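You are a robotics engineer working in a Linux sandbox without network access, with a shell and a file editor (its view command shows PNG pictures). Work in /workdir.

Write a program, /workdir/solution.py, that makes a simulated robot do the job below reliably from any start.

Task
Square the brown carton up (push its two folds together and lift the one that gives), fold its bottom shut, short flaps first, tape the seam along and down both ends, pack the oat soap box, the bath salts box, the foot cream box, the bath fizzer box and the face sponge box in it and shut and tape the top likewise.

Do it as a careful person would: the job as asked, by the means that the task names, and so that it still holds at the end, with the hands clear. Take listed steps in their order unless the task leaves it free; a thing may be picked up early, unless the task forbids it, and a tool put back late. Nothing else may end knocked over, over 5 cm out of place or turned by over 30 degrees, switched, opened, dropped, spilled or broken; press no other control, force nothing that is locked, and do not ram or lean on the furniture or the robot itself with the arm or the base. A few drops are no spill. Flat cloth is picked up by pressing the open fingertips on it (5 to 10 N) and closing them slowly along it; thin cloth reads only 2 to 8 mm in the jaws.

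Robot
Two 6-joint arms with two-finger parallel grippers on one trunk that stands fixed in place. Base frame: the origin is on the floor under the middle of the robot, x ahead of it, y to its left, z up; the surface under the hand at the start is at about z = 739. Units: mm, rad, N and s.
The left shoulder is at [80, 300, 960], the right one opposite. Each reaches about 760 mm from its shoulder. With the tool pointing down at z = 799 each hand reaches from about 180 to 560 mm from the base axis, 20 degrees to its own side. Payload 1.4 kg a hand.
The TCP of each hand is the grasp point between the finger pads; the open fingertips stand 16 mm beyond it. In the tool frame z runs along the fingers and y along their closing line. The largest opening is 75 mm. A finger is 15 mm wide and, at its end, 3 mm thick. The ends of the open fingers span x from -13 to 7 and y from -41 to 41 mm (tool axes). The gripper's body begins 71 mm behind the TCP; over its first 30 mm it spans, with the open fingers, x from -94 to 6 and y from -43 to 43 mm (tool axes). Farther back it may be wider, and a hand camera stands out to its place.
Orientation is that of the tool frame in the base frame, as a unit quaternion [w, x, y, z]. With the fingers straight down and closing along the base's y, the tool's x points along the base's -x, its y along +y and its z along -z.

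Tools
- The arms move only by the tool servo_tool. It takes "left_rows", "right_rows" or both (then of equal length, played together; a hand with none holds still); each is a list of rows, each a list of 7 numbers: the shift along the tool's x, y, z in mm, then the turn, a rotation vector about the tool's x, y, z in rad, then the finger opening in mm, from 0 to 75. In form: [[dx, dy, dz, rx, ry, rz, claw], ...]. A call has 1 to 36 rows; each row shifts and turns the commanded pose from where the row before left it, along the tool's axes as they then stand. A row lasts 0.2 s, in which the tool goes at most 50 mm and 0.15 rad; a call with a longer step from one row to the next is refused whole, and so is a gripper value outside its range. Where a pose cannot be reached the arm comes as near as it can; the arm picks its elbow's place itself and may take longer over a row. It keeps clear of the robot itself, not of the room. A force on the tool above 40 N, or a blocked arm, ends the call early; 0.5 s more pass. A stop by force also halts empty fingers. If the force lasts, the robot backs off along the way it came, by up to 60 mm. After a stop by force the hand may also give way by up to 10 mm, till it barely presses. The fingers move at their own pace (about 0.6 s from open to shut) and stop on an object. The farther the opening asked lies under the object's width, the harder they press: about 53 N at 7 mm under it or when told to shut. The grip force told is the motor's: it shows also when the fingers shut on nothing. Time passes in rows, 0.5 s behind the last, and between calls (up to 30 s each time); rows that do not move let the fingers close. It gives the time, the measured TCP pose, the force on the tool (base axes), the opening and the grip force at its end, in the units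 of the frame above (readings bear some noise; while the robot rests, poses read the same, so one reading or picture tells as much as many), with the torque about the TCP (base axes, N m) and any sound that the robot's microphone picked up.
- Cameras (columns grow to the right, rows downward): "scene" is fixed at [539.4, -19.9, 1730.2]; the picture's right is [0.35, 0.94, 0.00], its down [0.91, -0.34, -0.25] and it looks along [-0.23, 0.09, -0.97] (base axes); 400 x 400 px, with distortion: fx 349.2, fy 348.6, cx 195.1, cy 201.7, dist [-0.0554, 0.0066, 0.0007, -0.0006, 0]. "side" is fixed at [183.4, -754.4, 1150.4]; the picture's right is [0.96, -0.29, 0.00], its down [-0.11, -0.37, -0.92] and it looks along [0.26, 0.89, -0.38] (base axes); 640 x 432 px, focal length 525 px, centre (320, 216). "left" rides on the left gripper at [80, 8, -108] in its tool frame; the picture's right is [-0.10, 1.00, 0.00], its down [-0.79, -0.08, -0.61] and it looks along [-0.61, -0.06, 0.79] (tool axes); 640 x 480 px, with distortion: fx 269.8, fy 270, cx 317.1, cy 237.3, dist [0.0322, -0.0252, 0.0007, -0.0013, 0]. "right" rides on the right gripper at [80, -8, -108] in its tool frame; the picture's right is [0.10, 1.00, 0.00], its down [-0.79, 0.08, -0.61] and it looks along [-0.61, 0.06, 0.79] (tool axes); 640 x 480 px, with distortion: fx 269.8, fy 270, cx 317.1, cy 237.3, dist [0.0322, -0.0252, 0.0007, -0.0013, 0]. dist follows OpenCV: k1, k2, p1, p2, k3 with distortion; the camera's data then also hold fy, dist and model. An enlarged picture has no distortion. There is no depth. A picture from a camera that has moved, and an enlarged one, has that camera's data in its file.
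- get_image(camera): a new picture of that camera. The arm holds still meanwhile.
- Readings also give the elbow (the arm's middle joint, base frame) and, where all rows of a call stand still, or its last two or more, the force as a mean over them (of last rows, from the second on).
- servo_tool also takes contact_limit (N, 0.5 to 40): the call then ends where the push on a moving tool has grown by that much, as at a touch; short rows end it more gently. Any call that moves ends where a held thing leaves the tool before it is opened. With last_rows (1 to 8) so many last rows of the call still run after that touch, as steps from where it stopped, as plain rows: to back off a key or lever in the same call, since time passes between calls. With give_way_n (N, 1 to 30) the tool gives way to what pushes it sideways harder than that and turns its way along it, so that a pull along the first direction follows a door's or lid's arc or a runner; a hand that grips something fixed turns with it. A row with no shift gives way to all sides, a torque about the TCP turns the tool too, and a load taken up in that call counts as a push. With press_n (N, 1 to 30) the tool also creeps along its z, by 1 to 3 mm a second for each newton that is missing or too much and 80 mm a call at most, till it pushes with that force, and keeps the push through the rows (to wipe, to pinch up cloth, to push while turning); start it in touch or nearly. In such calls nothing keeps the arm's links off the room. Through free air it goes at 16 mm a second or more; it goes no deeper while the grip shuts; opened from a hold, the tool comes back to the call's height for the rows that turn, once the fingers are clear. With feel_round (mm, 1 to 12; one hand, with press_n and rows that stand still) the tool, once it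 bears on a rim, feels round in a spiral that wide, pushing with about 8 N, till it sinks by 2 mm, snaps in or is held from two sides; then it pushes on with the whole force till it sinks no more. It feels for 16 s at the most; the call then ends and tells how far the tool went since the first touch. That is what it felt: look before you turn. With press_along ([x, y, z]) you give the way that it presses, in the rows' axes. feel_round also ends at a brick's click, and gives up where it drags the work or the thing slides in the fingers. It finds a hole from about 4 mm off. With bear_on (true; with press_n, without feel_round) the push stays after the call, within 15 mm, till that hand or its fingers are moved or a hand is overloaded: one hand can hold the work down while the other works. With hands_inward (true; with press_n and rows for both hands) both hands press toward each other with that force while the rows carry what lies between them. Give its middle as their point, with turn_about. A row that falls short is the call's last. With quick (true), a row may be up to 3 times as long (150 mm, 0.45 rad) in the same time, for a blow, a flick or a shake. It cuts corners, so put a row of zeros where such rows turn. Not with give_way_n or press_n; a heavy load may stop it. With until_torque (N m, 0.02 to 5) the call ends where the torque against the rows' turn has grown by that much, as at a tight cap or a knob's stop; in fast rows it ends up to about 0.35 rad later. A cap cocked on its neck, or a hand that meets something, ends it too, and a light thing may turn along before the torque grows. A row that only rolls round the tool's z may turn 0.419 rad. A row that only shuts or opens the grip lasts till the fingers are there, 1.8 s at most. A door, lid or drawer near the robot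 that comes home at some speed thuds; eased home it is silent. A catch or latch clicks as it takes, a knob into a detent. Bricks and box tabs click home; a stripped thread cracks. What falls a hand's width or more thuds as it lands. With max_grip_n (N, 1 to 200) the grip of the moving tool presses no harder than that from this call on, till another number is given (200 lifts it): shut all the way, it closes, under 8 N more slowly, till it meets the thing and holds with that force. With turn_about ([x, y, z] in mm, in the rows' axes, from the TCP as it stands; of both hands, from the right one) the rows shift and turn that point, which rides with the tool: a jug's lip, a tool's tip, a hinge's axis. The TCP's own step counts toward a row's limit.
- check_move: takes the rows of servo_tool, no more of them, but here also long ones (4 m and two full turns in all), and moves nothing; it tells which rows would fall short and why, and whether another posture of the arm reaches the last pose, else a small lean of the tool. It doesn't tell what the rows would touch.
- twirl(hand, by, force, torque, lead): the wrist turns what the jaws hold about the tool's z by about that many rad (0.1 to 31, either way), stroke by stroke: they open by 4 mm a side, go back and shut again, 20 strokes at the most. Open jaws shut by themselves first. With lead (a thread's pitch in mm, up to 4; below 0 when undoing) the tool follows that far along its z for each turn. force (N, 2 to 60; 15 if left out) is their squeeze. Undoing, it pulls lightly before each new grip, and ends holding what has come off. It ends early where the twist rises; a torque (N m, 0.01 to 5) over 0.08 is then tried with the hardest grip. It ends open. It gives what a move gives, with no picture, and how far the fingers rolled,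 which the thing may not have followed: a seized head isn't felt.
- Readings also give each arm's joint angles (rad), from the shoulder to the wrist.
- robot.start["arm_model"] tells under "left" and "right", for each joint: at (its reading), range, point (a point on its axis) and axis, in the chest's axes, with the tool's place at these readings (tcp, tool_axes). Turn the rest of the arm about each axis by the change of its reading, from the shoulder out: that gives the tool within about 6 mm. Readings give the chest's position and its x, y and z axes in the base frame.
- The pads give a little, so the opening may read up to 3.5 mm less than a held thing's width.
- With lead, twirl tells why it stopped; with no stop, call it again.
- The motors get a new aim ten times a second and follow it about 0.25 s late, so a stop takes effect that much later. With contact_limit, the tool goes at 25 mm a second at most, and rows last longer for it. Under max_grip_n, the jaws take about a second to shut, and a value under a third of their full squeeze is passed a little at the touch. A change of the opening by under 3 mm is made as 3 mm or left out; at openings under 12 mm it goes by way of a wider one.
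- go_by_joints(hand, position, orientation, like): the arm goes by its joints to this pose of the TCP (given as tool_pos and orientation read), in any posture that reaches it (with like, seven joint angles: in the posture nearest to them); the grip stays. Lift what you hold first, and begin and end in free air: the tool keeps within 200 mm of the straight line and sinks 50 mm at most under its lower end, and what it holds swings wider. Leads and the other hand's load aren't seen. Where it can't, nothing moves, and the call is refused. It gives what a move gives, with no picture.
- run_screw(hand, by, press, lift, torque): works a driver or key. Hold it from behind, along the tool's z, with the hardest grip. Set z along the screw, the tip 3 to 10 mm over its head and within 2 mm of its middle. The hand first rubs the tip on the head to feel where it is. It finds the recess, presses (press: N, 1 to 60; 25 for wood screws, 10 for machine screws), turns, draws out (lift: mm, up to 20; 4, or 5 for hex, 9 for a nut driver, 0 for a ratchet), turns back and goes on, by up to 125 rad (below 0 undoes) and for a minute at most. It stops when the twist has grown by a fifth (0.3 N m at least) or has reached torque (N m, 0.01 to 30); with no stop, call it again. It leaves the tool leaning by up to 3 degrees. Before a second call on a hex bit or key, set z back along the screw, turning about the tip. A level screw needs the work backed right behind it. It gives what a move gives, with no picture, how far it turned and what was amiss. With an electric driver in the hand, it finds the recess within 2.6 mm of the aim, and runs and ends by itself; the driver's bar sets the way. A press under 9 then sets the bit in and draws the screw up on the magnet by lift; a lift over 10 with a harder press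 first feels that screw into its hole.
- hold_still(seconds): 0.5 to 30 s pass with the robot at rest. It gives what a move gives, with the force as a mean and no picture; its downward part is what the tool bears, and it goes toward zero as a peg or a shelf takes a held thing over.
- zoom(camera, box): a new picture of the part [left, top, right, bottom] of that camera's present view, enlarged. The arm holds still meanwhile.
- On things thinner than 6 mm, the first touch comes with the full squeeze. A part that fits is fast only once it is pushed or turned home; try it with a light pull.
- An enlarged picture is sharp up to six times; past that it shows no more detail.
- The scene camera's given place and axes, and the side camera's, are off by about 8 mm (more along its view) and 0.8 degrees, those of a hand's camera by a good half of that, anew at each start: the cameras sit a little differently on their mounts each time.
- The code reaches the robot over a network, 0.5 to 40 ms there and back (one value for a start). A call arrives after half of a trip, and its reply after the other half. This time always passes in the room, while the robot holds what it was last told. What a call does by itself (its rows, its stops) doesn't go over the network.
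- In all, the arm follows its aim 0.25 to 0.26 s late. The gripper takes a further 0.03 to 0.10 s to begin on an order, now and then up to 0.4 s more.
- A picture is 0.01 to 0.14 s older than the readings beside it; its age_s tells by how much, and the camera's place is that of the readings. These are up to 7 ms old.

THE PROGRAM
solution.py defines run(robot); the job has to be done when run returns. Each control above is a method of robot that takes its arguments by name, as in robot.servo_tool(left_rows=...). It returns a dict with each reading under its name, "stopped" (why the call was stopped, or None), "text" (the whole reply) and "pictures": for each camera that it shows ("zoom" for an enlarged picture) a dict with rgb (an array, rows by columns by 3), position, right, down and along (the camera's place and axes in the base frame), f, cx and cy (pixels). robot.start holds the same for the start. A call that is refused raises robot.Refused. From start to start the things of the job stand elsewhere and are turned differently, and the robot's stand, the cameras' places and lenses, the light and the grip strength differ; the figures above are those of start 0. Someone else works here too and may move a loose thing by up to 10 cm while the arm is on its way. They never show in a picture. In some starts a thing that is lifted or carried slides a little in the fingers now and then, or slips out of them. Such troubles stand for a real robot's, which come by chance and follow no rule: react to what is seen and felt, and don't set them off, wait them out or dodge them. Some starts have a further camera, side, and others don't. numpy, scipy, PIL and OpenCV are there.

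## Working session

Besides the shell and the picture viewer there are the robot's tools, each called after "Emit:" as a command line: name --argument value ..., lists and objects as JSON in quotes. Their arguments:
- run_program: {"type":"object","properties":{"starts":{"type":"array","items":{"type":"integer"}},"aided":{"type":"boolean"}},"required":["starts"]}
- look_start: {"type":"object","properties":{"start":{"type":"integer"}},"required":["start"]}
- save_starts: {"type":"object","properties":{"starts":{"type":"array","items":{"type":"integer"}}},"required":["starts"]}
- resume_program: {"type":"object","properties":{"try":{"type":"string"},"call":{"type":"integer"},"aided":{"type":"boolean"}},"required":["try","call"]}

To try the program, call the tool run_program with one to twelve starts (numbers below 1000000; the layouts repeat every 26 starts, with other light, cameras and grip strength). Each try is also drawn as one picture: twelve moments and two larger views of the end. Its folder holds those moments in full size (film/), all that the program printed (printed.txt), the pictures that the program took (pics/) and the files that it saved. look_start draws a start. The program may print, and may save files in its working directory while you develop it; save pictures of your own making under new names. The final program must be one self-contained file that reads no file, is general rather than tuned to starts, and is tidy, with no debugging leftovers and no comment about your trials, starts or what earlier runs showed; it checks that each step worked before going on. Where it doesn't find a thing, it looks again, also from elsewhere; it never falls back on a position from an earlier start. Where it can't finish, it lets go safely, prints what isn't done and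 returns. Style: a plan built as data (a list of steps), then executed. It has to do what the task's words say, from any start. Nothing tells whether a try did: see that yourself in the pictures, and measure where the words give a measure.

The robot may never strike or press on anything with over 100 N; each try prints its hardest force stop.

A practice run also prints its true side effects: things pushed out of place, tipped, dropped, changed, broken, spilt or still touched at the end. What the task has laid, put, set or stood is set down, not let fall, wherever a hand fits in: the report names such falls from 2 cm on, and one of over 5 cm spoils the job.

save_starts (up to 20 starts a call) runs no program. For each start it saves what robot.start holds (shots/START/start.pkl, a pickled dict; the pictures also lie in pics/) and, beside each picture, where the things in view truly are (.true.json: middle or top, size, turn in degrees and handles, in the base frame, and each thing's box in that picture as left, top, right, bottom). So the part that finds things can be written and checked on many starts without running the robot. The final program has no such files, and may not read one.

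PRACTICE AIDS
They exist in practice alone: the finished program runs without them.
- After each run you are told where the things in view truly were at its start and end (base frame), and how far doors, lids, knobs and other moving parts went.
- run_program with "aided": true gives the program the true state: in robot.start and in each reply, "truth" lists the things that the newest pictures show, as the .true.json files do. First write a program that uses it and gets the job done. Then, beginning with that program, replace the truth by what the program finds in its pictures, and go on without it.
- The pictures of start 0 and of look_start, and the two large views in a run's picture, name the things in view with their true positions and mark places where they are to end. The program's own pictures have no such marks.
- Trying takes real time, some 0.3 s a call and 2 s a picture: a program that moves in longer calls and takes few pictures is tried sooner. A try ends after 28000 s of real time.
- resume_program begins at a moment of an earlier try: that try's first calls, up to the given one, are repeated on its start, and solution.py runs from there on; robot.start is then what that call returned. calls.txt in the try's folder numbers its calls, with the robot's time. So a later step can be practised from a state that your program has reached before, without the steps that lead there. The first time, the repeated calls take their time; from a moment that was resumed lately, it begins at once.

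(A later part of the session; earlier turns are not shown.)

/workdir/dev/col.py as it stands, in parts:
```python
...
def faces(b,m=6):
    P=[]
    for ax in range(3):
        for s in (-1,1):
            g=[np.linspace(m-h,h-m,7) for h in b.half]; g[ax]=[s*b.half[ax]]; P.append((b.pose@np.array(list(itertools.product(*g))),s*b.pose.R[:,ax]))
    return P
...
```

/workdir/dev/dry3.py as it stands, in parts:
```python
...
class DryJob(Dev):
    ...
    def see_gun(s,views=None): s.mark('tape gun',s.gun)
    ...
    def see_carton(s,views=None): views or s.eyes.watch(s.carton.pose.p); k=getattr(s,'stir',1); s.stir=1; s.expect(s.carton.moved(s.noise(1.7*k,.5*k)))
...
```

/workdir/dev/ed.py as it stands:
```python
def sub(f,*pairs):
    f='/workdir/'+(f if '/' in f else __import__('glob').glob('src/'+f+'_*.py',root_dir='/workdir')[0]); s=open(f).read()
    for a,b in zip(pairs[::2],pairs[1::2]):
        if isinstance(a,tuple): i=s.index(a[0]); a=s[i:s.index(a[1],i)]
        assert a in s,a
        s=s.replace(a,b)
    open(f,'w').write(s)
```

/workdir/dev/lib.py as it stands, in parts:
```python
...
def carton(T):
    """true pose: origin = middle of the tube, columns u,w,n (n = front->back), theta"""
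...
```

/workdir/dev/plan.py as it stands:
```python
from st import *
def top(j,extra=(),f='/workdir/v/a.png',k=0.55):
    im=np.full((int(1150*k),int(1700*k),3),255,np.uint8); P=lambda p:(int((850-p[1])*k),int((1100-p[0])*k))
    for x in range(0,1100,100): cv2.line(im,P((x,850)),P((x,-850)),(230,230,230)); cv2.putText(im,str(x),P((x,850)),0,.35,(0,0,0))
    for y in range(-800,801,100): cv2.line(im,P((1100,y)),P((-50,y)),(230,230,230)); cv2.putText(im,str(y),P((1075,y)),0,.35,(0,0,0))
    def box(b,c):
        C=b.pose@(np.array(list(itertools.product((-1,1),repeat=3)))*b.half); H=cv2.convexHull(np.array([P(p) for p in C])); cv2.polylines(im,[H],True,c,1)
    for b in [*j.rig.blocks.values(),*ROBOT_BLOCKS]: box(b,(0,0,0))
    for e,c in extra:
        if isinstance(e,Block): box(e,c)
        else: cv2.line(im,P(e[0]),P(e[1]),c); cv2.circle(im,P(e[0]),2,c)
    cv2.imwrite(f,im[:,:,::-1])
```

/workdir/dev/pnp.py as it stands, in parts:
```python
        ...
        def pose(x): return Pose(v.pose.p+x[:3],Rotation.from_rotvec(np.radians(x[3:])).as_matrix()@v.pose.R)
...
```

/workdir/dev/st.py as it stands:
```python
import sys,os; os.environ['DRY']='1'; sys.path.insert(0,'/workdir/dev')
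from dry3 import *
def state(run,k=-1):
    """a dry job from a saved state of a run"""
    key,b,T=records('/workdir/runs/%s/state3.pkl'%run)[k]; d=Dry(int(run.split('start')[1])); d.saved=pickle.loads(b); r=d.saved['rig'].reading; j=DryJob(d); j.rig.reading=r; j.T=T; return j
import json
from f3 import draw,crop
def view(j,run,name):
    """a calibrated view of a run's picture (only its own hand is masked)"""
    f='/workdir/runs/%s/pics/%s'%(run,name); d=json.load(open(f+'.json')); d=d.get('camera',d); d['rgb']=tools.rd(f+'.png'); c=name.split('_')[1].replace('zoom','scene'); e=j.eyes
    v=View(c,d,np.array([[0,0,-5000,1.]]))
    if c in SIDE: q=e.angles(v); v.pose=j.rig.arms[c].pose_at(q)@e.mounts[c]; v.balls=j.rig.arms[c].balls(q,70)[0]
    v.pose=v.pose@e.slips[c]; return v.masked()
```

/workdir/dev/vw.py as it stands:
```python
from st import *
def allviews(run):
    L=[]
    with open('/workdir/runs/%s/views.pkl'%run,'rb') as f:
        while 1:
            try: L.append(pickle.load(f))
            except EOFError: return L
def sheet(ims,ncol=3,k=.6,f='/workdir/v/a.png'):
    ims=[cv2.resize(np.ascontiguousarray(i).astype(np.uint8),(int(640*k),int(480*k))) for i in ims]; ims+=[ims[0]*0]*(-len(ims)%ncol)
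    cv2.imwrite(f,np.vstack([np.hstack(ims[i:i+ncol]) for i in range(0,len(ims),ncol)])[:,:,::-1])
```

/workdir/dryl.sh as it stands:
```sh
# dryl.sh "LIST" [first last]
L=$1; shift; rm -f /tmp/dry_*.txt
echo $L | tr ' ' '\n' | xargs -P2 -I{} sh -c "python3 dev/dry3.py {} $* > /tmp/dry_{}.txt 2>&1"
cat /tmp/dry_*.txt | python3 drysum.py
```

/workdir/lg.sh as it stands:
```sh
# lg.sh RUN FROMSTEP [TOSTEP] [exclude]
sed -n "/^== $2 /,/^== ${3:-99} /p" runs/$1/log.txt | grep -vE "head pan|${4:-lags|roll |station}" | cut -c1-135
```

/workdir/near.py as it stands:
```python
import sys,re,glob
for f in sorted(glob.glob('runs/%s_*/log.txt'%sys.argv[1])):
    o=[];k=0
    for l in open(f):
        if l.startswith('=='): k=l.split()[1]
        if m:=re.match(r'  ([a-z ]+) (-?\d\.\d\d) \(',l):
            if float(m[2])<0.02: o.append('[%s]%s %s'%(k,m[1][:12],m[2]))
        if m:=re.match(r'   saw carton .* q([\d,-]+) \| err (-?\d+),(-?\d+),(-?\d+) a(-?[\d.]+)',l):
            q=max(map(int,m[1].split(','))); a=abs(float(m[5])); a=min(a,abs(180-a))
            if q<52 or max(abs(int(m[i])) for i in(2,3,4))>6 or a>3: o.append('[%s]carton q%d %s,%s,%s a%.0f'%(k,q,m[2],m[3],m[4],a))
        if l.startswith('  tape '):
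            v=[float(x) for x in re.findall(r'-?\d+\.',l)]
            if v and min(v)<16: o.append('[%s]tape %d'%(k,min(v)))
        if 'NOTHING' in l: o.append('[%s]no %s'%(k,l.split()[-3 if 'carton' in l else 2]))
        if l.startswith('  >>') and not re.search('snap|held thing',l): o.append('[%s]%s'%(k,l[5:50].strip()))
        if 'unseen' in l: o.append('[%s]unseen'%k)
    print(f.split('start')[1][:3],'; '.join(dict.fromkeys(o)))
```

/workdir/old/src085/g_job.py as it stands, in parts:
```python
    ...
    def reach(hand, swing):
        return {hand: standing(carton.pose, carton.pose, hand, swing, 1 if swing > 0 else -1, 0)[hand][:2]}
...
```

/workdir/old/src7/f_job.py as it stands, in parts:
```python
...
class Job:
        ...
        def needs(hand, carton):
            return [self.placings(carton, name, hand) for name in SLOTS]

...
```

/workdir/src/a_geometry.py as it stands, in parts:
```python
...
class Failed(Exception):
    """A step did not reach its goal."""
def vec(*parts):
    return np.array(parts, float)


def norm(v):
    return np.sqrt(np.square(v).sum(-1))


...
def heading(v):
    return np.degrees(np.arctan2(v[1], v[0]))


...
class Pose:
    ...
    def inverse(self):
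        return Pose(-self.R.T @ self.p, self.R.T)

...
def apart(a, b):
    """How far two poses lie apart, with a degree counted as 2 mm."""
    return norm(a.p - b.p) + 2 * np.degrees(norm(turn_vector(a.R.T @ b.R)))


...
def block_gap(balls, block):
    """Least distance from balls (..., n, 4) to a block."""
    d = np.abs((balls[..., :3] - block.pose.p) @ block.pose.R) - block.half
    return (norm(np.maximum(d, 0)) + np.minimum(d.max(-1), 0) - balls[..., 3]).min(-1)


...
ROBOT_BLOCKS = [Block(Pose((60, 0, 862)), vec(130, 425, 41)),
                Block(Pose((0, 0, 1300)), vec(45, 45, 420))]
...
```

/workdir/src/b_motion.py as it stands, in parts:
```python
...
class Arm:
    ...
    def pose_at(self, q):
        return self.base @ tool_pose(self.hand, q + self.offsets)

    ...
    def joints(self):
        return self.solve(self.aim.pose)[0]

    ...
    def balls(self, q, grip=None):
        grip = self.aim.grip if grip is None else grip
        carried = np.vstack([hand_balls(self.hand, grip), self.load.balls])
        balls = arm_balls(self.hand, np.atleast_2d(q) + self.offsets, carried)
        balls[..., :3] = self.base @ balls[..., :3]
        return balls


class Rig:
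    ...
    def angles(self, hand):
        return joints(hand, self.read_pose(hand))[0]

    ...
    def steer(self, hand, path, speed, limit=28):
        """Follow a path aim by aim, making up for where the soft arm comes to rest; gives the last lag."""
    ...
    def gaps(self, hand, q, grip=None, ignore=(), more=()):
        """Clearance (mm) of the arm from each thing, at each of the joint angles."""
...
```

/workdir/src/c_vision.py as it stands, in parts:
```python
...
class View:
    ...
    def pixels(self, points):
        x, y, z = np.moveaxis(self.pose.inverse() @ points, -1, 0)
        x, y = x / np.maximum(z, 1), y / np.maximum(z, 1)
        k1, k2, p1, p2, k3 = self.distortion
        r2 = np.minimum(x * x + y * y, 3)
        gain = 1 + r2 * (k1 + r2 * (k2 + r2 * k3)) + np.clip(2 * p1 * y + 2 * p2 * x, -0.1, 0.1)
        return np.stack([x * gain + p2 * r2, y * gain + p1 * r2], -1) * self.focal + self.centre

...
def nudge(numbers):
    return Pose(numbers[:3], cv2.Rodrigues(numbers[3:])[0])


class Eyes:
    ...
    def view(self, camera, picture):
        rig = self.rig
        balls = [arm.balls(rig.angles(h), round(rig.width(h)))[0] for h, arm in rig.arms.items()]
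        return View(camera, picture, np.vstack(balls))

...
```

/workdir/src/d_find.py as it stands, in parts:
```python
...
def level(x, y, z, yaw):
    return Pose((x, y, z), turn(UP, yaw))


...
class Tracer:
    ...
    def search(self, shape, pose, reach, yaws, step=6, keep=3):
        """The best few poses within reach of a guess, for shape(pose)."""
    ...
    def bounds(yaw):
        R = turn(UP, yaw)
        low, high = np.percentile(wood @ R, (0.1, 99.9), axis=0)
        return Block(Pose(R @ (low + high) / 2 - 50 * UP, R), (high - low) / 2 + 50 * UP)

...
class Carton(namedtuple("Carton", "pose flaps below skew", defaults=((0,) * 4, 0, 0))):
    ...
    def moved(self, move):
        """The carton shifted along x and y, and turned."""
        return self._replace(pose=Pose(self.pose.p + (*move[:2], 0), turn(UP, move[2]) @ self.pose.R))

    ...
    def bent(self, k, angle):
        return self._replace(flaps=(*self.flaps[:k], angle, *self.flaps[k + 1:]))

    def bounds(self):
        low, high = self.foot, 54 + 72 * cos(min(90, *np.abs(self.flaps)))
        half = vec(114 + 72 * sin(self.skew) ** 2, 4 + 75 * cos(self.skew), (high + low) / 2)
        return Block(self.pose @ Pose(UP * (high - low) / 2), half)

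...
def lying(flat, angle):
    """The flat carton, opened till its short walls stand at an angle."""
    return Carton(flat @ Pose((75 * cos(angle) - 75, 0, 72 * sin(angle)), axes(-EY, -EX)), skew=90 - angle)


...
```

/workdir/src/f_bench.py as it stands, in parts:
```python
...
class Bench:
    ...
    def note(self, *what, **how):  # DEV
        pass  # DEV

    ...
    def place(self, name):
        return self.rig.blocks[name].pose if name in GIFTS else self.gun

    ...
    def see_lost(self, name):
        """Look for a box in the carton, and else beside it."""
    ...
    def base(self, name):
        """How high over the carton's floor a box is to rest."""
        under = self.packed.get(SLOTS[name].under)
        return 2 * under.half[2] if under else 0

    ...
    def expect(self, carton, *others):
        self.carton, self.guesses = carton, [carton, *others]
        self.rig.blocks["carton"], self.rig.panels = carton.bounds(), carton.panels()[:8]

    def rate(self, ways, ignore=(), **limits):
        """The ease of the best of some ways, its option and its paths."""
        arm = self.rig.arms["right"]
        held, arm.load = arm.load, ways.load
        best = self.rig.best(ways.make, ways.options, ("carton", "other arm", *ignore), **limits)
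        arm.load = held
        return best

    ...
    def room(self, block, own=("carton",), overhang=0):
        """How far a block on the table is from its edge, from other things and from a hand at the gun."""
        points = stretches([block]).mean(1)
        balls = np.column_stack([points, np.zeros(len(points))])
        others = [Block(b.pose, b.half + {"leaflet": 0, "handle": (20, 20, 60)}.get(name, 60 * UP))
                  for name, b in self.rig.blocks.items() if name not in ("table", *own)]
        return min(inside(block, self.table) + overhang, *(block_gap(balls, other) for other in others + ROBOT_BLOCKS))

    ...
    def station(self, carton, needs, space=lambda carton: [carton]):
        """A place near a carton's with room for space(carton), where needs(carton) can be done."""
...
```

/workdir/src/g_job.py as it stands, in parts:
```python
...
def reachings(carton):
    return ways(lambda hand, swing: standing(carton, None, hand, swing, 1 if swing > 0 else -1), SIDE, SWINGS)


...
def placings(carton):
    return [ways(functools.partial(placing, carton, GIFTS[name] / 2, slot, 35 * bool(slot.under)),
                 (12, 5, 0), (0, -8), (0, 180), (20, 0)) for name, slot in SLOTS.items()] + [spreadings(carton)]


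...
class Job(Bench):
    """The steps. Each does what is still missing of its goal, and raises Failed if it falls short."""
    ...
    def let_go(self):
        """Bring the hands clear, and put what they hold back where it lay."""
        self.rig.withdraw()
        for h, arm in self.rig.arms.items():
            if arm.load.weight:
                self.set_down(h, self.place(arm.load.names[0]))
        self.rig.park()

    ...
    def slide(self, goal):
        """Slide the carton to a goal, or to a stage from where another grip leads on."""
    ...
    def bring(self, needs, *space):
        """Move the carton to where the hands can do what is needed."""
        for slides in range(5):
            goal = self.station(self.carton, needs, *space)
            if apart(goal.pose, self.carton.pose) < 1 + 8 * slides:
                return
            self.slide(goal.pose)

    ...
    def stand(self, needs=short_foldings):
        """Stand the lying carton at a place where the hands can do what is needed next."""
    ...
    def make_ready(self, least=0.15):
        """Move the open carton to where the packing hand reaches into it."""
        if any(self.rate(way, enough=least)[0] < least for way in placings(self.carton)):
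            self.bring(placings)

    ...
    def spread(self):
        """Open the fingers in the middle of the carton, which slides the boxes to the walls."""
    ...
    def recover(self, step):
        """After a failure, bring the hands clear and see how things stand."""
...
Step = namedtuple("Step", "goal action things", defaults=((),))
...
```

View /workdir/v/a.png

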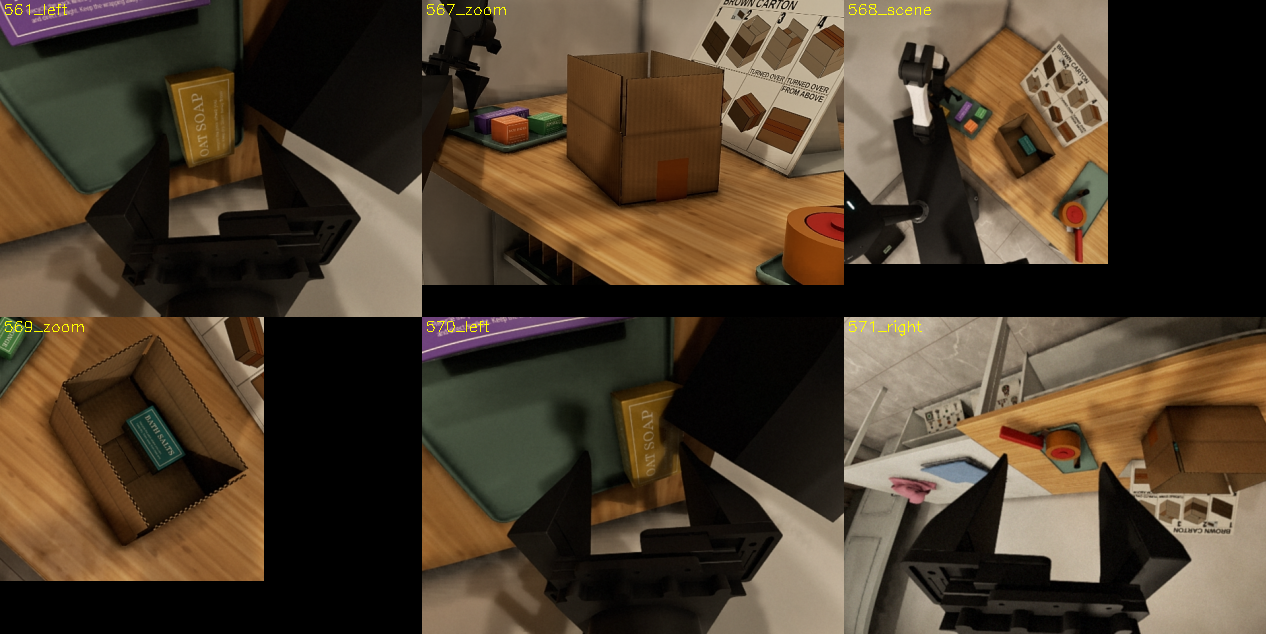

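```bash
cd /workdir/dev; cat > s149b.py <<'E'
from vw import *
j=state('122_start149',11); ims=[]; a=j.rig.arms['left']
for k in ('561','570'):
    v=view(j,'122_start149',k+'_left'); im=(255*(v.rgb/255)**.45).astype(np.uint8)
    for z in (821,903):
        for p in [(190,y,z) for y in range(325,426,10)]+[(x,425,z) for x in range(60,191,10)]:
            u=v.pixels(vec(*p))
            if np.abs(u).max()<2000: cv2.circle(im,tuple(u.astype(int)),2,(255,0,0) if z<850 else (0,255,255),-1)
    q=j.eyes.angles(v); B=a.balls(q,72)[0]; print(a.pose_at(q).p.round(),min((round(block_gap(x[None],ROBOT_BLOCKS[0])),i) for i,x in enumerate(B)))
    for b in B[:34]: cv2.circle(im,tuple(v.pixels(b[:3]).astype(int)),int(b[3]*v.focal[0]/norm(b[:3]-v.pose.p)),(0,255,0),1)
    ims.append(im)
sheet(ims,2,1)
E
python3 s149b.py; sed -n '/^def hand_balls/,/^def arm_balls/p' ../src/a_geometry.py; grep -h -A8 "^== 11" ../runs/*_start{19,45,71,97}/log.txt 2>/dev/null | grep -E "relay|grip|packing|>>" | cut -c1-150 | head
```

```text
[170. 471. 816.] (20, 1)
[168. 470. 799.] (22, 5)
def hand_balls(hand, grip):
    """Balls (x, y, z, radius) that fill the gripper, from its tips on, and its camera."""
    finger = [(0, 14, 2), (0, 6, 3), (-3, -4, 4), (-2, -15, 5), (-14, -15, 5), (-2, -30, 7),
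              (-18, -30, 7), (-30, -32, 6), (-3, -46, 9), (-25, -46, 9), (-48, -48, 8),
              (-5, -62, 11), (-30, -62, 11), (-55, -62, 10), (-80, -63, 9)]
    balls = [(x, s * (grip / 2 + r), z, r) for x, z, r in finger for s in (-1, 1)]
    balls += [(-44, 0, z, 31) for z in (-100, -125, -150, -175)] + [(-85, 0, -105, 14)]
    balls += [(x, y, -84, 14) for x in (-82, -57, -32, -6) for y in (-30, 0, 30)]
    balls += [(x, SIDE[hand] * x / 10, 0.12 * x - 122, 7) for x in (0, 15, 30, 45, 60)]
    return np.array(balls + [(86, 8 * SIDE[hand], -116, 16)], float)


def arm_balls(hand, q, carried):
  relay 0.20 (0.414 374,273/29 [-0.3 -0.1 -1. ]) 
  relay 0.25 (0.1 375,273/29 [-0.3 -0.1 -1. ]) 
  relay 0.25 (0.1 237,444/-21 [-0.3  0.  -1. ]) 
```

View /workdir/v/a.png

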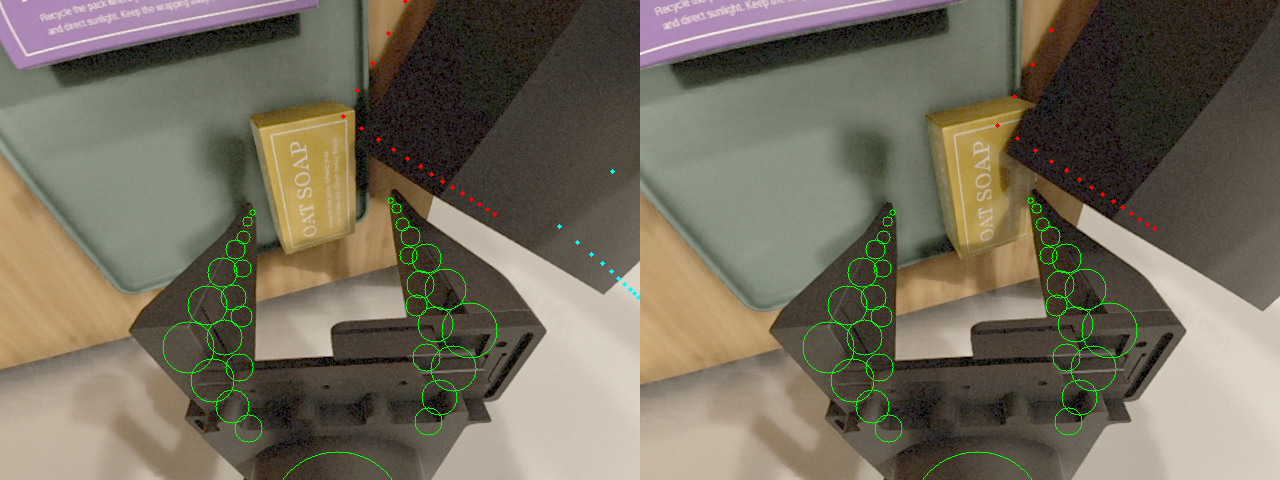

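```bash
cd /workdir && grep -h "^  grip " runs/1[12]*/log.txt | python3 -c "
import sys,re,numpy as np
L=np.array([[float(x) for x in re.findall(r'-?\d+\.?\d*',l)][:4] for l in sys.stdin]); n=np.linalg.norm(L[:,:3],axis=1); print(len(n)); print(L[np.argsort(-n)[:10]].tolist())"; sed -n '/def do(/,/^def /p' dev/devjob.py | cut -c1-200
```

```text
325
[[-2.0, -2.0, -19.0, 0.0], [9.0, 0.0, -3.0, 22.1], [9.0, -0.0, 1.0, 22.1], [-1.0, 0.0, -6.0, 54.7], [6.0, -0.0, -1.0, 21.8], [5.0, 1.0, -3.0, 21.8], [-0.0, -1.0, -5.0, 49.0], [1.0, 2.0, 4.0, 20.7], [-2.0, 1.0, -4.0, 34.9], [-2.0, 0.0, -4.0, 50.4]]
    def do(s,first=0,last=None,tries=4):
        first=first or s.rig.robot.step
        if last and last<0: last=first-last
        for k,step in list(enumerate(PLAN))[first:last]:
            s.rig.wait(.5); print('== %d %s (%.0f s, #%d)'%(k,' '.join(step.goal.split()[:4]),s.rig.reading['clock'],s.rig.robot.n),flush=True); s.rig.robot.save(True); s.left=tries
            if not s.attempt(step): print('GIVEN UP'); break
        if last is None: s.attempt(Step('clear',Job.let_go))
        Y=getattr(s.rig,'syncs',[]); print('  syncs',len(Y),*['%s%s%d>%d'%(h,'*'*a,x,y) for h,a,x,y in Y if abs(x-y)>4])
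        s.rig.wait(.5); s.rig.robot.save(True)
class Stop(Exception): pass
def logged(robot,*a):
```

```bash
cd /workdir && python3 - <<'E'
import sys; sys.path.insert(0,'dev')
from ed import sub
sub('a','def joints(hand, pose):','def joints(hand, pose, reach=REACH):','min(512 - span,','min(reach - span,',
'WRIST_TO_TCP = vec','REACH = 512\nWRIST_TO_TCP = vec')
sub('b','''    def __init__(self, hand):
        self.hand = hand
''','''    reach = REACH

    def __init__(self, hand):
        self.hand = hand
''','q, margin = joints(self.hand, self.base.inverse() @ pose)','q, margin = joints(self.hand, self.base.inverse() @ pose, self.reach)',
'''            self.berth = min(20, self.berth + 3 * ("meet the robot's body" in self.reading["text"]))
            trouble = self.reading["stopped"]
            for h, arm in self.arms.items():
                arm.astray |= h + " hand out of reach" in self.reading["text"]
''','''            trouble = self.reading["stopped"]
            for h, arm in self.arms.items():
                arm.astray |= h + " hand out of reach" in self.reading["text"]
                if re.search(h + " hand out of reach.*meet the robot's body", self.reading["text"]):
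                    self.berth = np.clip(self.gaps(h, self.angles(h))[0, 0] + 2, self.berth + 3, self.berth + 12)
''')
sub('c','''                arm.offsets, arm.base = offsets, Pose(home) @ nudge(base) @ Pose(-bent)
''','''                arm.offsets, arm.base = offsets, Pose(home) @ nudge(base) @ Pose(-bent)
                arm.reach = REACH - 0.8 * max(0, home[0] - bent[0])
''')
sub('g','''        short = 0.05 - joints(hand, self.rig.arms[hand].base.inverse() @ (tool + 70 * way))[1]
''','''        short = 0.05 - joints(hand, arm.base.inverse() @ (tool + 70 * way), arm.reach)[1]
''','''        blocks, tool = self.rig.blocks, pose @ grasp
''','''        blocks, arm, tool = self.rig.blocks, self.rig.arms[hand], pose @ grasp
''','''        lag = rig.steer(hand, down, 12)
''','''        lag = rig.steer(hand, down, 12)
        if lag[2] < -10:
            raise Failed("the fingers do not get down to the " + name)
''','return faces[-1], faces.get(1, 24)','return faces.get(-1, -24), faces.get(1, 24)',
('    def recover(self, step):','Step = namedtuple'),'''    def recover(self, things):
        """After a failure, bring the hands clear and see how things stand."""
        self.let_go()
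        if self.carton:
            self.see_carton()
            for name in things:
                if name in GIFTS:
                    self.see_lost(name)
                    if self.packed and name not in self.packed and not SLOTS[name].under:
                        self.spread()
                else:
                    self.see_gun()

    def remoteness(self, name):
        return max(500, norm((self.place(name).p - SHOULDER)[:2]))

    def attempt(self, step):
        self.rig.doubted, self.rig.berth, self.chosen = (), Rig.berth, []
        things = sorted((name for name in step.things if name not in self.packed), key=self.remoteness)[:1]
        for tries in range(6):
            try:
                if tries:
                    self.recover(things)
                if not self.packed.keys() & things:
                    step.action(self, *GIFTS.keys() & things)
                return True
            except Failed as trouble:
                print("%s: %s" % (step.goal, trouble))
                self.rig.doubted += tuple(map(str, self.chosen))
                self.note("failed", failed=1)  # DEV
        return False


''','''Step = namedtuple("Step", "goal action things", defaults=((),))
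''','''Step = namedtuple("Step", "goal action things", defaults=((),))
Step.__doc__ = "Of several things, a step handles the handiest that is not yet packed."
OUTER_BOXES = ["bath salts box", "oat soap box"]
''','''        *packing("bath salts box"),
''','''        Step("pack the bath salts box or the oat soap box", Job.pack, OUTER_BOXES),
''','''        *packing("oat soap box"),
''','''        Step("pack the other of those two", Job.pack, OUTER_BOXES),
''',
'''def packing(*names):
    return [Step("pack the " + name, Job.pack, [name]) for name in names]


''','',
'''        *packing("foot cream box", "face sponge box", "bath fizzer box"),
''','''        *(Step("pack the " + name, Job.pack, [name]) for name in SLOTS if name not in OUTER_BOXES),
''')
E
grep -n "^Step\|^OUTER" src/g_job.py; cat drysum.py; time sh dryl.sh "1017 1031 1018 149" 1
```

```text
690:Step = namedtuple("Step", "goal action things", defaults=((),))
691:Step.__doc__ = "Of several things, a step handles the handiest that is not yet packed."
692:OUTER_BOXES = ["bath salts box", "oat soap box"]
import sys,re
st='';n=0;o=[];h=''
def flush():
    if h and (o or n>11): print(h,'slides',n,*o)
for l in sys.stdin:
    l=l.rstrip()
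    if l.startswith('=='): st=l.split()[1]
    if 'slide ' in l: n+=1
    if l.startswith('##'): flush(); k=int(l.split()[1]); h='%d(L%d)'%(k,k%26); n=0; o=[]; continue
    m=re.match(r'  ([a-z ]+) (-?\d\.\d\d) ',l)
    if m and float(m[2])<-0.03 and m[1]!='station': o.append('[%s] %s %s;'%(st,m[1][:14],m[2]))
    elif (l.startswith('  !') and not re.search(r'margin -?0\.0[0-2] \[\]',l)) or not l.startswith(('  ','==')): o.append('[%s] %s;'%(st,re.sub(r' cpu\d+','',l).strip().split(': ')[-1][:70]))
flush()
1017(L3) slides 11 [2] ! ('left', 681, 354, 303, 131) margin 0.89 ['gift tray']; [9] ! ('left', 681, 618, 227, 128) margin 0.24 ['wall']; [9] ! ('left', 681, 618, 249) margin 0.24 ['wall']; [11] ! ('left', 681, 618, 237) margin 0.12 ['gift tray']; [13] ! ('left', 681, 614, 586, 291, 237) margin 0.18 ['gift tray'];
1018(L4) slides 6 [3] the arms have no room for moving the carton;
1031(L17) slides 16 [6] relay -0.12; [6] ! ('right', 681, 535, 227, 128) margin -0.08 []; [6] ! ('right', 681, 535, 237) margin -0.08 []; [6] ! ('right', 681, 535, 240) margin -0.08 []; [6] ! ('right', 681, 535, 249) margin -0.08 []; [6] ! ('right', 681, 541) margin -0.16 []; [6] ! ('right', 681, 556, 259, 128) margin -0.08 []; [6] ! ('right', 681, 556, 262) margin -0.08 []; [6] ! ('right', 681, 556, 266) margin -0.08 []; [6] ! ('right', 681, 556, 268, 253) margin -0.08 ['tape tray']; [6] ! ('right', 681, 556, 268, 254) margin -0.08 ['tape tray']; [6] ! ('right', 681, 556, 269) margin -0.08 []; [18] relay -0.12;
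149(L19) slides 12 [11] ! ('left', 681, 614, 586, 291, 237) margin 0.77 ['gift tray'];
real	7m26.904s
user	12m19.918s
sys	0m3.543s
```

```bash
cd /workdir && cat /tmp/dry_1018.txt | grep -v lags | cut -c1-120 | tail -22; echo; sed -n '/^== 9/,/^== 14/p' /tmp/dry_1017.txt | grep -E "==|relay|packing|!" | cut -c1-120; echo;  sed -n '/^== 6/,/^== 7/p' /tmp/dry_1031.txt | grep -vE "lags|roll|!" | cut -c1-120
```

```text
  station 0.03 (408 -130 70.9 78.1) cpu40
  slide 0.14 (385,-134/75 [140.  -3.   0.] ((10 0 75) (10 0 0))) cpu40
  station 0.06 (400 -135 67.7 16) cpu48
  squaring 0.30 (16 30 0.2) cpu49
  squaring 0.57 (0 42 0) cpu49
  landed  ([ -4. -16.   0.] [0. 0. 0.]) cpu49
  shut  ([ -4. -16.   0.] [0. 0. 0.] 380 9) cpu49
== 2 square the carton up (91 s, #56)
  squaring 0.30 (0 30 0.2) cpu49
  squaring 0.56 (0 42 0.2) cpu49
  span  241 cpu49
== 3 stand it with its (134 s, #73)
  station 0.11 (417 -62.2 -11.9 176) cpu51
  slide 0.01 (417,-62/76 [117.   0. -22.] ((25 36 0) (25 36 180))) cpu51
  station 0.11 (400 -60.4 0.444 184) cpu52
  slide 0.01 (415,-65/38 [117.   0. -22.] ((65 31 -33) (5 31 213))) cpu52
  station 0.13 (388 -59.3 7.62 94) cpu53
  slide 0.01 (402,-59/23 [117. -35. -22.] ((65 25 230) (5 36 180))) cpu56
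  station 0.15 (408 -60.2 -4.07 56) cpu56
  slide 0.01 (407,-60/23 [117.   0. -22.] ((65 25 230) (45 36 180))) cpu57
  station 0.15 (408 -59.8 -5.64 56) cpu58
stand it with its bottom up: the arms have no room for moving the carton

== 9 pack the bath salts (671 s, #379)
  packing the oat soap box 0.01 (0 -8 0 180 20) cpu194
  ! ('left', 681, 618, 227, 128) margin 0.24 ['wall']
  ! ('left', 681, 618, 249) margin 0.24 ['wall']
== 10 slide it to the (707 s, #406)
== 11 pack the other of (721 s, #419)
  packing the bath salts box -0.02 (12 0 0 180 20) cpu197
  ! ('left', 681, 618, 237) margin 0.12 ['gift tray']
== 12 slide it to the (751 s, #444)
== 13 pack the foot cream (766 s, #457)
  relay 0.13 (0.1 548,215/103 [-0.3  0.2 -1. ]) cpu200
  ! ('left', 681, 614, 586, 291, 237) margin 0.18 ['gift tray']
  packing the foot cream box -0.02 (12 -8 180 180 20) cpu200
== 14 pack the face sponge (820 s, #502)

== 6 tape the bottom seam (552 s, #286)
  station -0.04 (510 71.5 157 0) cpu127
  steadying the carton 0.35 (50 [-0.6  0.6 -0.5]) cpu127
  relay -0.12 (-0.00247 770,-32/66 [ 0.8  0.  -0.6]) cpu140
  grip  ([0. 0. 0.] 22 0.1) cpu140
  grip  ([-1. -0. -0.] 22 0.1) cpu140
  holding the flaps -0.03 (35) cpu140
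  steady  [0. 0. 0.] cpu141
  cut  () cpu141
  tape  0 cpu143
== 7 turn the carton over (717 s, #395)
```

```bash
cd /workdir/dev && head -8 /tmp/dry_1018.txt | grep -v lags | cut -c1-120; sh -c "cd ..; sh lg.sh 122_start134 1 4 'lags|landed|shut|#'" | cut -c1-110; cat > d1018.py <<'E'
from plan import *
j=job(1018); f0=j.carton
c=lying(lying(level(0,0,0,0),0).pose.inverse(),0)
flat=level(400,-135,j.carton.pose.p[2],0); 
cur=j.carton.moved((*(vec(400,-135,0)-j.carton.pose.p)[:2],67.7-heading(j.carton.pose.R[:,0]))); ly=lying(cur.flat,90); j.expect(ly)
print(ly.pose.p,heading(ly.pose.R[:,0]))
e,o,p=j.rate(reachings(ly)); print(e,o); why(j.rig,p,('carton',))
e,o,p=j.rate(reachings(ly),['table']); print(e,o); why(j.rig,p)
for yaw in range(-80,61,20): print(round(67.7+yaw),['%.2f'%j.rate(reachings(ly.moved((dx,dy,yaw))),['table'])[0] for dx,dy in((0,0),(30,0),(60,0),(0,-40),(30,-40),(0,40))],[round(j.room(ly.moved((dx,dy,yaw)).bounds())) for dx,dy in((0,0),(30,0),(60,0),(0,-40),(30,-40),(0,40))])
top(j,[(f0.bounds(),(0,0,255)),(cur.bounds(),(255,0,0))])
E
python3 d1018.py
```

```text
##### 1018
== 1 push the carton's folds (0 s, #1)
  station 0.00 (408 -127 70.9 127) cpu21
  slide 0.16 (363,-142/86 [140.  -3.   0.] ((10 0 0) (10 0 75))) cpu21
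  station 0.03 (408 -130 70.9 78.1) cpu40
  slide 0.14 (385,-134/75 [140.  -3.   0.] ((10 0 75) (10 0 0))) cpu40
  station 0.01 (410 -136 70.4 124) 
  slide 0.17 (409,-146/78 [140.  -3.   0.] ((10 0 75) (10 0 75))) 
   saw carton 407,-147 az78 sk90.0 f0,0,0,0 q72 | err 0,1,0 a0.6 sk88.0 f0,0,0,0
  station 0.05 (407 -137 70.2 26) 
  slide 0.18 (407,-136/70 [140.  -3.   0.] ((10 0 -75) (10 0 0))) 
   saw carton 413,-140 az70 sk90.0 f0,0,0,0 q69 | err 1,4,0 a-0.2 sk88.0 f0,0,0,0
  station 0.09 (413 -140 70.3 0) 
  squaring 0.30 (0 30 0.2) 
  squaring 0.38 (0 42 0) 
   saw carton 414,-140 az70 sk54.2 f2,0,-2,2 q64,42,38,39,32,29 | err 1,4,1 a-0.2 sk55.3 f0,0,0,0
  squaring 0.28 (0 30 0.2) 
  squaring 0.51 (0 42 0.2) 
  span  229 
   saw carton 453,-50 az73 sk-1.5 f1,-1,1,0 q64,34,27,29,24,30 | err -1,2,-2 a0.4 sk-2.3 f1,0,0,-1
  station 0.10 (408 -69.6 61.2 73.2) 
  standing the carton up 0.25 (right -36 -1) 
   saw carton 415,-66 az61 sk-0.8 f2,0,0,1 q61,33 | err 1,2,-1 a-0.1 sk-0.3 f1,0,0,1
[428.5 -65.6 822.3] 67.7
0.22052072006723786 ('right', 0)
    right 0.25:j3 0.29:j4
0.22052072006723786 ('right', 0)
    right 0.25:j3 0.29:j4
-12 ['0.59', '0.65', '0.72', '0.68', '0.66', '0.59'] [15, -8, -23, 6, -15, -14]
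8 ['0.55', '0.67', '0.73', '0.64', '0.71', '0.54'] [-14, -28, -26, -21, -24, -10]
28 ['0.43', '0.56', '0.68', '0.48', '0.59', '0.42'] [-14, -18, -14, -25, -28, -39]
48 ['0.38', '0.44', '0.51', '0.40', '0.48', '0.36'] [-9, -10, -18, -12, -18, -39]
68 ['0.22', '0.50', '0.57', '0.23', '0.44', '0.12'] [5, -9, -25, -3, -17, -9]
88 ['-0.27', '0.38', '0.60', '-0.26', '0.41', '-0.27'] [-8, -22, -25, -16, -26, -1]
108 ['0.03', '0.43', '0.63', '0.03', '0.43', '0.03'] [-27, -20, -19, -23, -26, -18]
128 ['0.34', '0.36', '0.38', '0.17', '0.22', '0.34'] [-3, -10, -19, -17, -17, -43]
```

View /workdir/v/a.png

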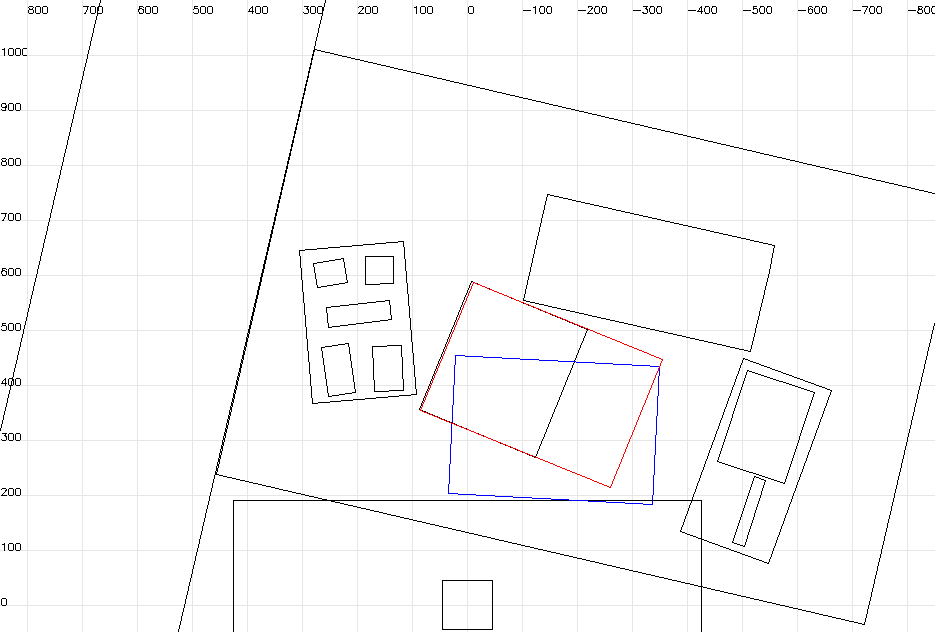

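```bash
cd /workdir && python3 - <<'E'
import sys; sys.path.insert(0,'dev')
from ed import sub
sub('g','''        """Slide the carton to a goal, or to a stage from where another grip leads on."""''',
'''        """Slide the carton to a goal, or to a stage from where another grip leads on; tells whether it could."""''',
'''            raise Failed("the arms have no room for moving the carton")
''','''            return False
''','''        self.expect(carton.at(last))
        self.see_carton()
''','''        self.expect(carton.at(last))
        self.see_carton()
        return True
''',('    def bring(self','    def pickings'),'''    def bring(self, needs, *space, enough=None):
        """Move the carton to where the hands can best do what is needed, or can do it easily enough."""
        for slides in range(5):
            if enough and all(self.rate(need, enough=enough)[0] >= enough for need in needs(self.carton)):
                return
            goal = self.station(self.carton, needs, *space)
            if apart(goal.pose, self.carton.pose) < 1 + 8 * slides or not self.slide(goal.pose):
                return

''','''        if self.rate(reachings(self.carton), enough=0)[0] < 0:
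            self.bring(lambda carton: [reachings(carton)])
''','''        self.bring(lambda carton: [reachings(carton)], enough=-0.02)
''','''        if any(self.rate(way, enough=least)[0] < least for way in placings(self.carton)):
            self.bring(placings)
''','''        self.bring(placings, enough=enough)
''','def make_ready(self, least=0.15)','def make_ready(self, enough=0.15)')
E
python3 near.py 122 | cut -c1-260; for s in 132 141; do sh lg.sh 122_start$s 12 13 "lags|saw|tips" | head -22; done
```

```text
128 [0]no soap; [0]carton q66 14,-70,-2 a1; [6]unseen; [19]unseen
129 [6]unseen; [9]no salts; [19]unseen
130 [0]carton q66 38,133,2 a1; [1]station -0.10; [1]station -0.07; [1]station -0.08; [1]squaring -0.13; [6]unseen; [7]slide 0.01; [17]station 0.01; [18]right hand out of reach, approached as far as; [19]unseen
132 [6]unseen; [7]station -0.02; [18]right hand out of reach, approached as far as; [19]unseen
133 [0]carton q70 61,-71,0 a55; [1]station -0.07; [1]station -0.01; [2]squaring 0.01; [5]station -0.04; [5]station -0.03; [6]unseen; [7]station -0.15; [8]station -0.00; [9]packing the  -0.02; [9]no salts; [9]packing the  -0.12; [9]packing the  -0.10; [9]packin
134 [1]station 0.01; [5]station -0.10; [5]station -0.08; [5]station 0.01; [6]station 0.01; [6]unseen; [7]station -0.13; [7]station -0.08; [7]station -0.01; [17]station -0.14; [17]station -0.05; [18]station -0.10; [18]right hand out of reach, approached as far 
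140 
141 [6]unseen; [9]no salts; [9]packing the  -0.15; [11]packing the  0.00; [16]carton q51 1,0,2 a0; [19]unseen
145 [6]unseen; [18]right hand out of reach, approached as far as; [19]unseen; [19]right hand out of reach, approached as far as
147 [0]carton q63 103,-156,9 a0; [1]station -0.03; [1]slide 0.01; [1]carton q63 1,-2,7 a2; [1]station -0.04; [1]station -0.01; [1]station -0.00; [1]squaring -0.15; [3]station -0.08; [4]station 0.01; [5]station -0.32; [5]slide 0.01; [5]station -0.35; [5]station
149 [0]carton q69 85,-44,1 a43; [6]unseen; [11]left hand out of reach, approached as far as; [11]no soap; [11]the gap in t -0.02; [11]the gap in t -0.03
153 [0]carton q68 109,-88,2 a17; [5]station -0.04; [6]relay -0.00; [6]unseen; [17]station -0.12; [17]station -0.05; [19]no gun; [19]unseen
== 12 slide it to the (1023 s, #521)
  the gap in the carton 0.15 (0 180 20) 
  bath salts box  0.812 
  oat soap box  0.803 
  spread  (-12.5 -4.76) 
   in: soap [  0  18 -29] 0 salts [  0 -42 -26] 0
  low  [ -1.   1. -13.] 
  low  [-1.  1. -8.] 
  low  [ -1.   1. -13.] 
slide it to the other wall: something is in the way in the carton
#535 L e[-2  0 -2] F[ 2 -3  0] w0 R e[1 1 1] F[0 0 0] w74 c[404 -68 789] az60 w90 th89.6 kb90 fb90 kt-1
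  the gap in the carton 0.06 (0 180 20) 
  bath salts box  0.814 
  oat soap box  0.808 
  spread  (-18.8 -11.4) 
   in: soap [  0  18 -29] 0 salts [  0 -42 -26] 0
  low  [-1.  0. -4.] 
  bath salts box  0.722 
  oat soap box  0.753 
  spread  (-32.7 14.5) 
   in: soap [ -2  49 -29] 0 salts [  0 -50 -26] 0
== 13 pack the foot cream (1071 s, #562)
== 12 slide it to the (1249 s, #612)
  the gap in the carton 0.17 (0 0 20) 
  bath salts box  0.716 
  oat soap box  0.526 
  spread  (-12.9 2.13) 
   in: soap [ 10  26 -30] 0 salts [  2 -44 -26] 2
  low  [-2.  1. -7.] 
  low  [-2.  1. -6.] 
  low  [ -1.   1. -13.] 
slide it to the other wall: something is in the way in the carton
#626 L e[-2 -1 -2] F[ 2 -2  0] w0 R e[2 1 1] F[0 0 0] w75 c[422  30 783] az84 w89 th90.2 fb90 lb90 lt-2
  the gap in the carton 0.06 (0 0 20) 
  bath salts box  0.741 
  oat soap box  0.652 
  spread  (-19.7 -2.66) 
   in: soap [ 10  26 -30] 0 salts [  2 -44 -26] 2
  low  [-1. -1. -1.] 
  bath salts box  0.666 
  oat soap box  0.575 
  spread  (-27 14.1) 
   in: soap [ 10  50 -30] 0 salts [  2 -50 -26] 0
  low  [ 1. -1. -2.] 
```

```bash
cd /workdir && grep -n "enough=-0.02\|for across in\|return False" src/g_job.py && python3 - <<'E'
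import sys; sys.path.insert(0,'dev')
from ed import sub
sub('g','for across in (0, 6, -6):','for across in (0, 4, -4, 7, -7):')
E
for s in 130 132 134 145; do sh lg.sh 122_start$s 18 | grep -B1 -A2 "out of reach" | cut -c1-60; grep -h "out of reach" runs/122_start$s/log.txt | cut -c60-250; done; sh lg.sh 122_start141 9 10 | head -24; sh lg.sh 122_start129 7 8 "roll " | grep -B4 -A6 slipped | cut -c1-200
```

```text
192:            return False
381:        self.bring(lambda carton: [reachings(carton)], enough=-0.02)
601:        for across in (0, 6, -6):
687:        return False
  load  (-0.2 1 0 -0.2) 
  >> right hand out of reach, approached as far as the arm c
  >> heard: snap
  cut  (snap) 
can: row 2 (row 2: the arm would meet the other arm; short by 9.0 mm and 0.0 rad)
  load  (0 0.4 0 0.6) 
  >> right hand out of reach, approached as far as the arm c
  >> right hand out of reach, approached as far as the arm c
  >> right hand out of reach, approached as far as the arm c
  cut  () 
#868 cut L e[-2  1 -1] F[-1 -1 15] w0 R e[  4  -1 -61] F[ 0 
can: row 7 (row 7: the arm would meet the other arm; short by 13.0 mm and 0.0 rad)
can: row 1 (row 1: the arm would meet the other arm; short by 13.0 mm and 0.0 rad)
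can: row 1 (row 1: the arm would meet the other arm; short by 13.0 mm and 0.0 rad)
  load  (0.2 0.4 0 0) 
  >> right hand out of reach, approached as far as the arm c
  >> heard: snap
  cut  (snap) 
can: row 1 (row 1: the arm would meet the other arm; short by 9.0 mm and 0.0 rad)
  load  (0.2 0.8 0 0.1) 
  >> right hand out of reach, approached as far as the arm c
  >> right hand out of reach, approached as far as the arm c
  >> right hand out of reach, approached as far as the arm c
  cut  () 
#862 cut L e[7 3 1] F[ 1  1 16] w0 R e[  4  -1 -66] F[ 0  0 
--
  load  unseen 
  >> right hand out of reach, approached as far as the arm c
   saw tape gun 614,-447 az10 | err 1,3,1 a-0.4
  syncs 8 r*8>3 r*65>5
can: row 7 (row 7: the arm would meet the other arm; short by 14.0 mm and 0.0 rad)
can: row 1 (row 1: the arm would meet the other arm; short by 13.0 mm and 0.0 rad)
can: row 1 (row 1: the arm would meet the other arm; short by 14.0 mm and 0.0 rad)
can: row 1 (row 1: the arm can't take that pose from this posture; short by 0.0 mm and 0.052 rad)
== 9 pack the bath salts (1056 s, #480)
  relay 0.23 (0.1 394,264/125 [-0.7 -0.1 -0.7]) 
   saw bath salts box 645,93 az109 | err 5,-2,1 a0.2
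   saw bath salts box NOTHING 
   saw bath salts box 643,93 az107 | err 3,-2,1 a-1.1
  grip  ([ 1. -1. -2.] 49.6 25.2) 
  load  (2 0.2 0.2 0.2) 
  load  (-0.1 0.3 -0.2 5.4) 
   saw bath salts box 400,255 az122 | err 6,-3,1 a-1.7
  packing the bath salts box -0.15 (12 -8 180 0 20) 
   saw bath salts box 397,260 az123 | err 3,2,1 a-0.7
   saw bath salts box 397,260 az123 | err 3,2,1 a-0.8
   saw bath salts box 396,261 az123 | err 2,3,1 a-0.9
  grip  ([ 1.  0. -1.] 49.8 24.8) 
  load  (-2.4 -0.2 0.5 0.1) 
  load  (5 -0.4 0.6 1.1) 
  low  [ 2. -1. -2.] 
  bath salts box  0.634 
   saw bath salts box 471,39 az87 | err 4,-1,2 a-0.6
   in: salts [  1 -36 -26] 2
== 10 slide it to the (1166 s, #547)
   saw carton 421,-88 az107 sk-0.0 f-2,-1,0,-1 q61 | err -2,-1,0 a-0.8 sk-0.5 f0,-99,0,-99
  station 0.25 (421 -88 107 0) 
  turning the carton over 0.45 (45 31 -33) 
  turning the carton over 0.36 (65 36 180) 
turn the carton over: the fingertips have slipped
  tips [ 104.    65.9 -122. ] [ -95.4   65.1 -115.9] [675, 462, 149]
#432 L e[ -2 -14   7] F[-1  1 -1] w0 R e[-15  18   1] F[-1  0  1] w0 c[505 -51 828] az116 w0 th89.4 kb90 fb90 lb90 rb90
   saw carton 503,-52 az115 sk-0.2 f0,-1,1,2 q37,60,38,27 | err -3,-1,0 a-0.8 sk-0.6 f0,-99,0,1
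  station 0.04 (428 -22.2 71.9 169) 
  standing the carton up 0.16 (right -36 -1) 
#450 hangs R e[-3  2  1] F[1 1 0] w3 c[431 -19 822] az72 w87 th89.4 fb90 rb90 kt1 ft-2
```

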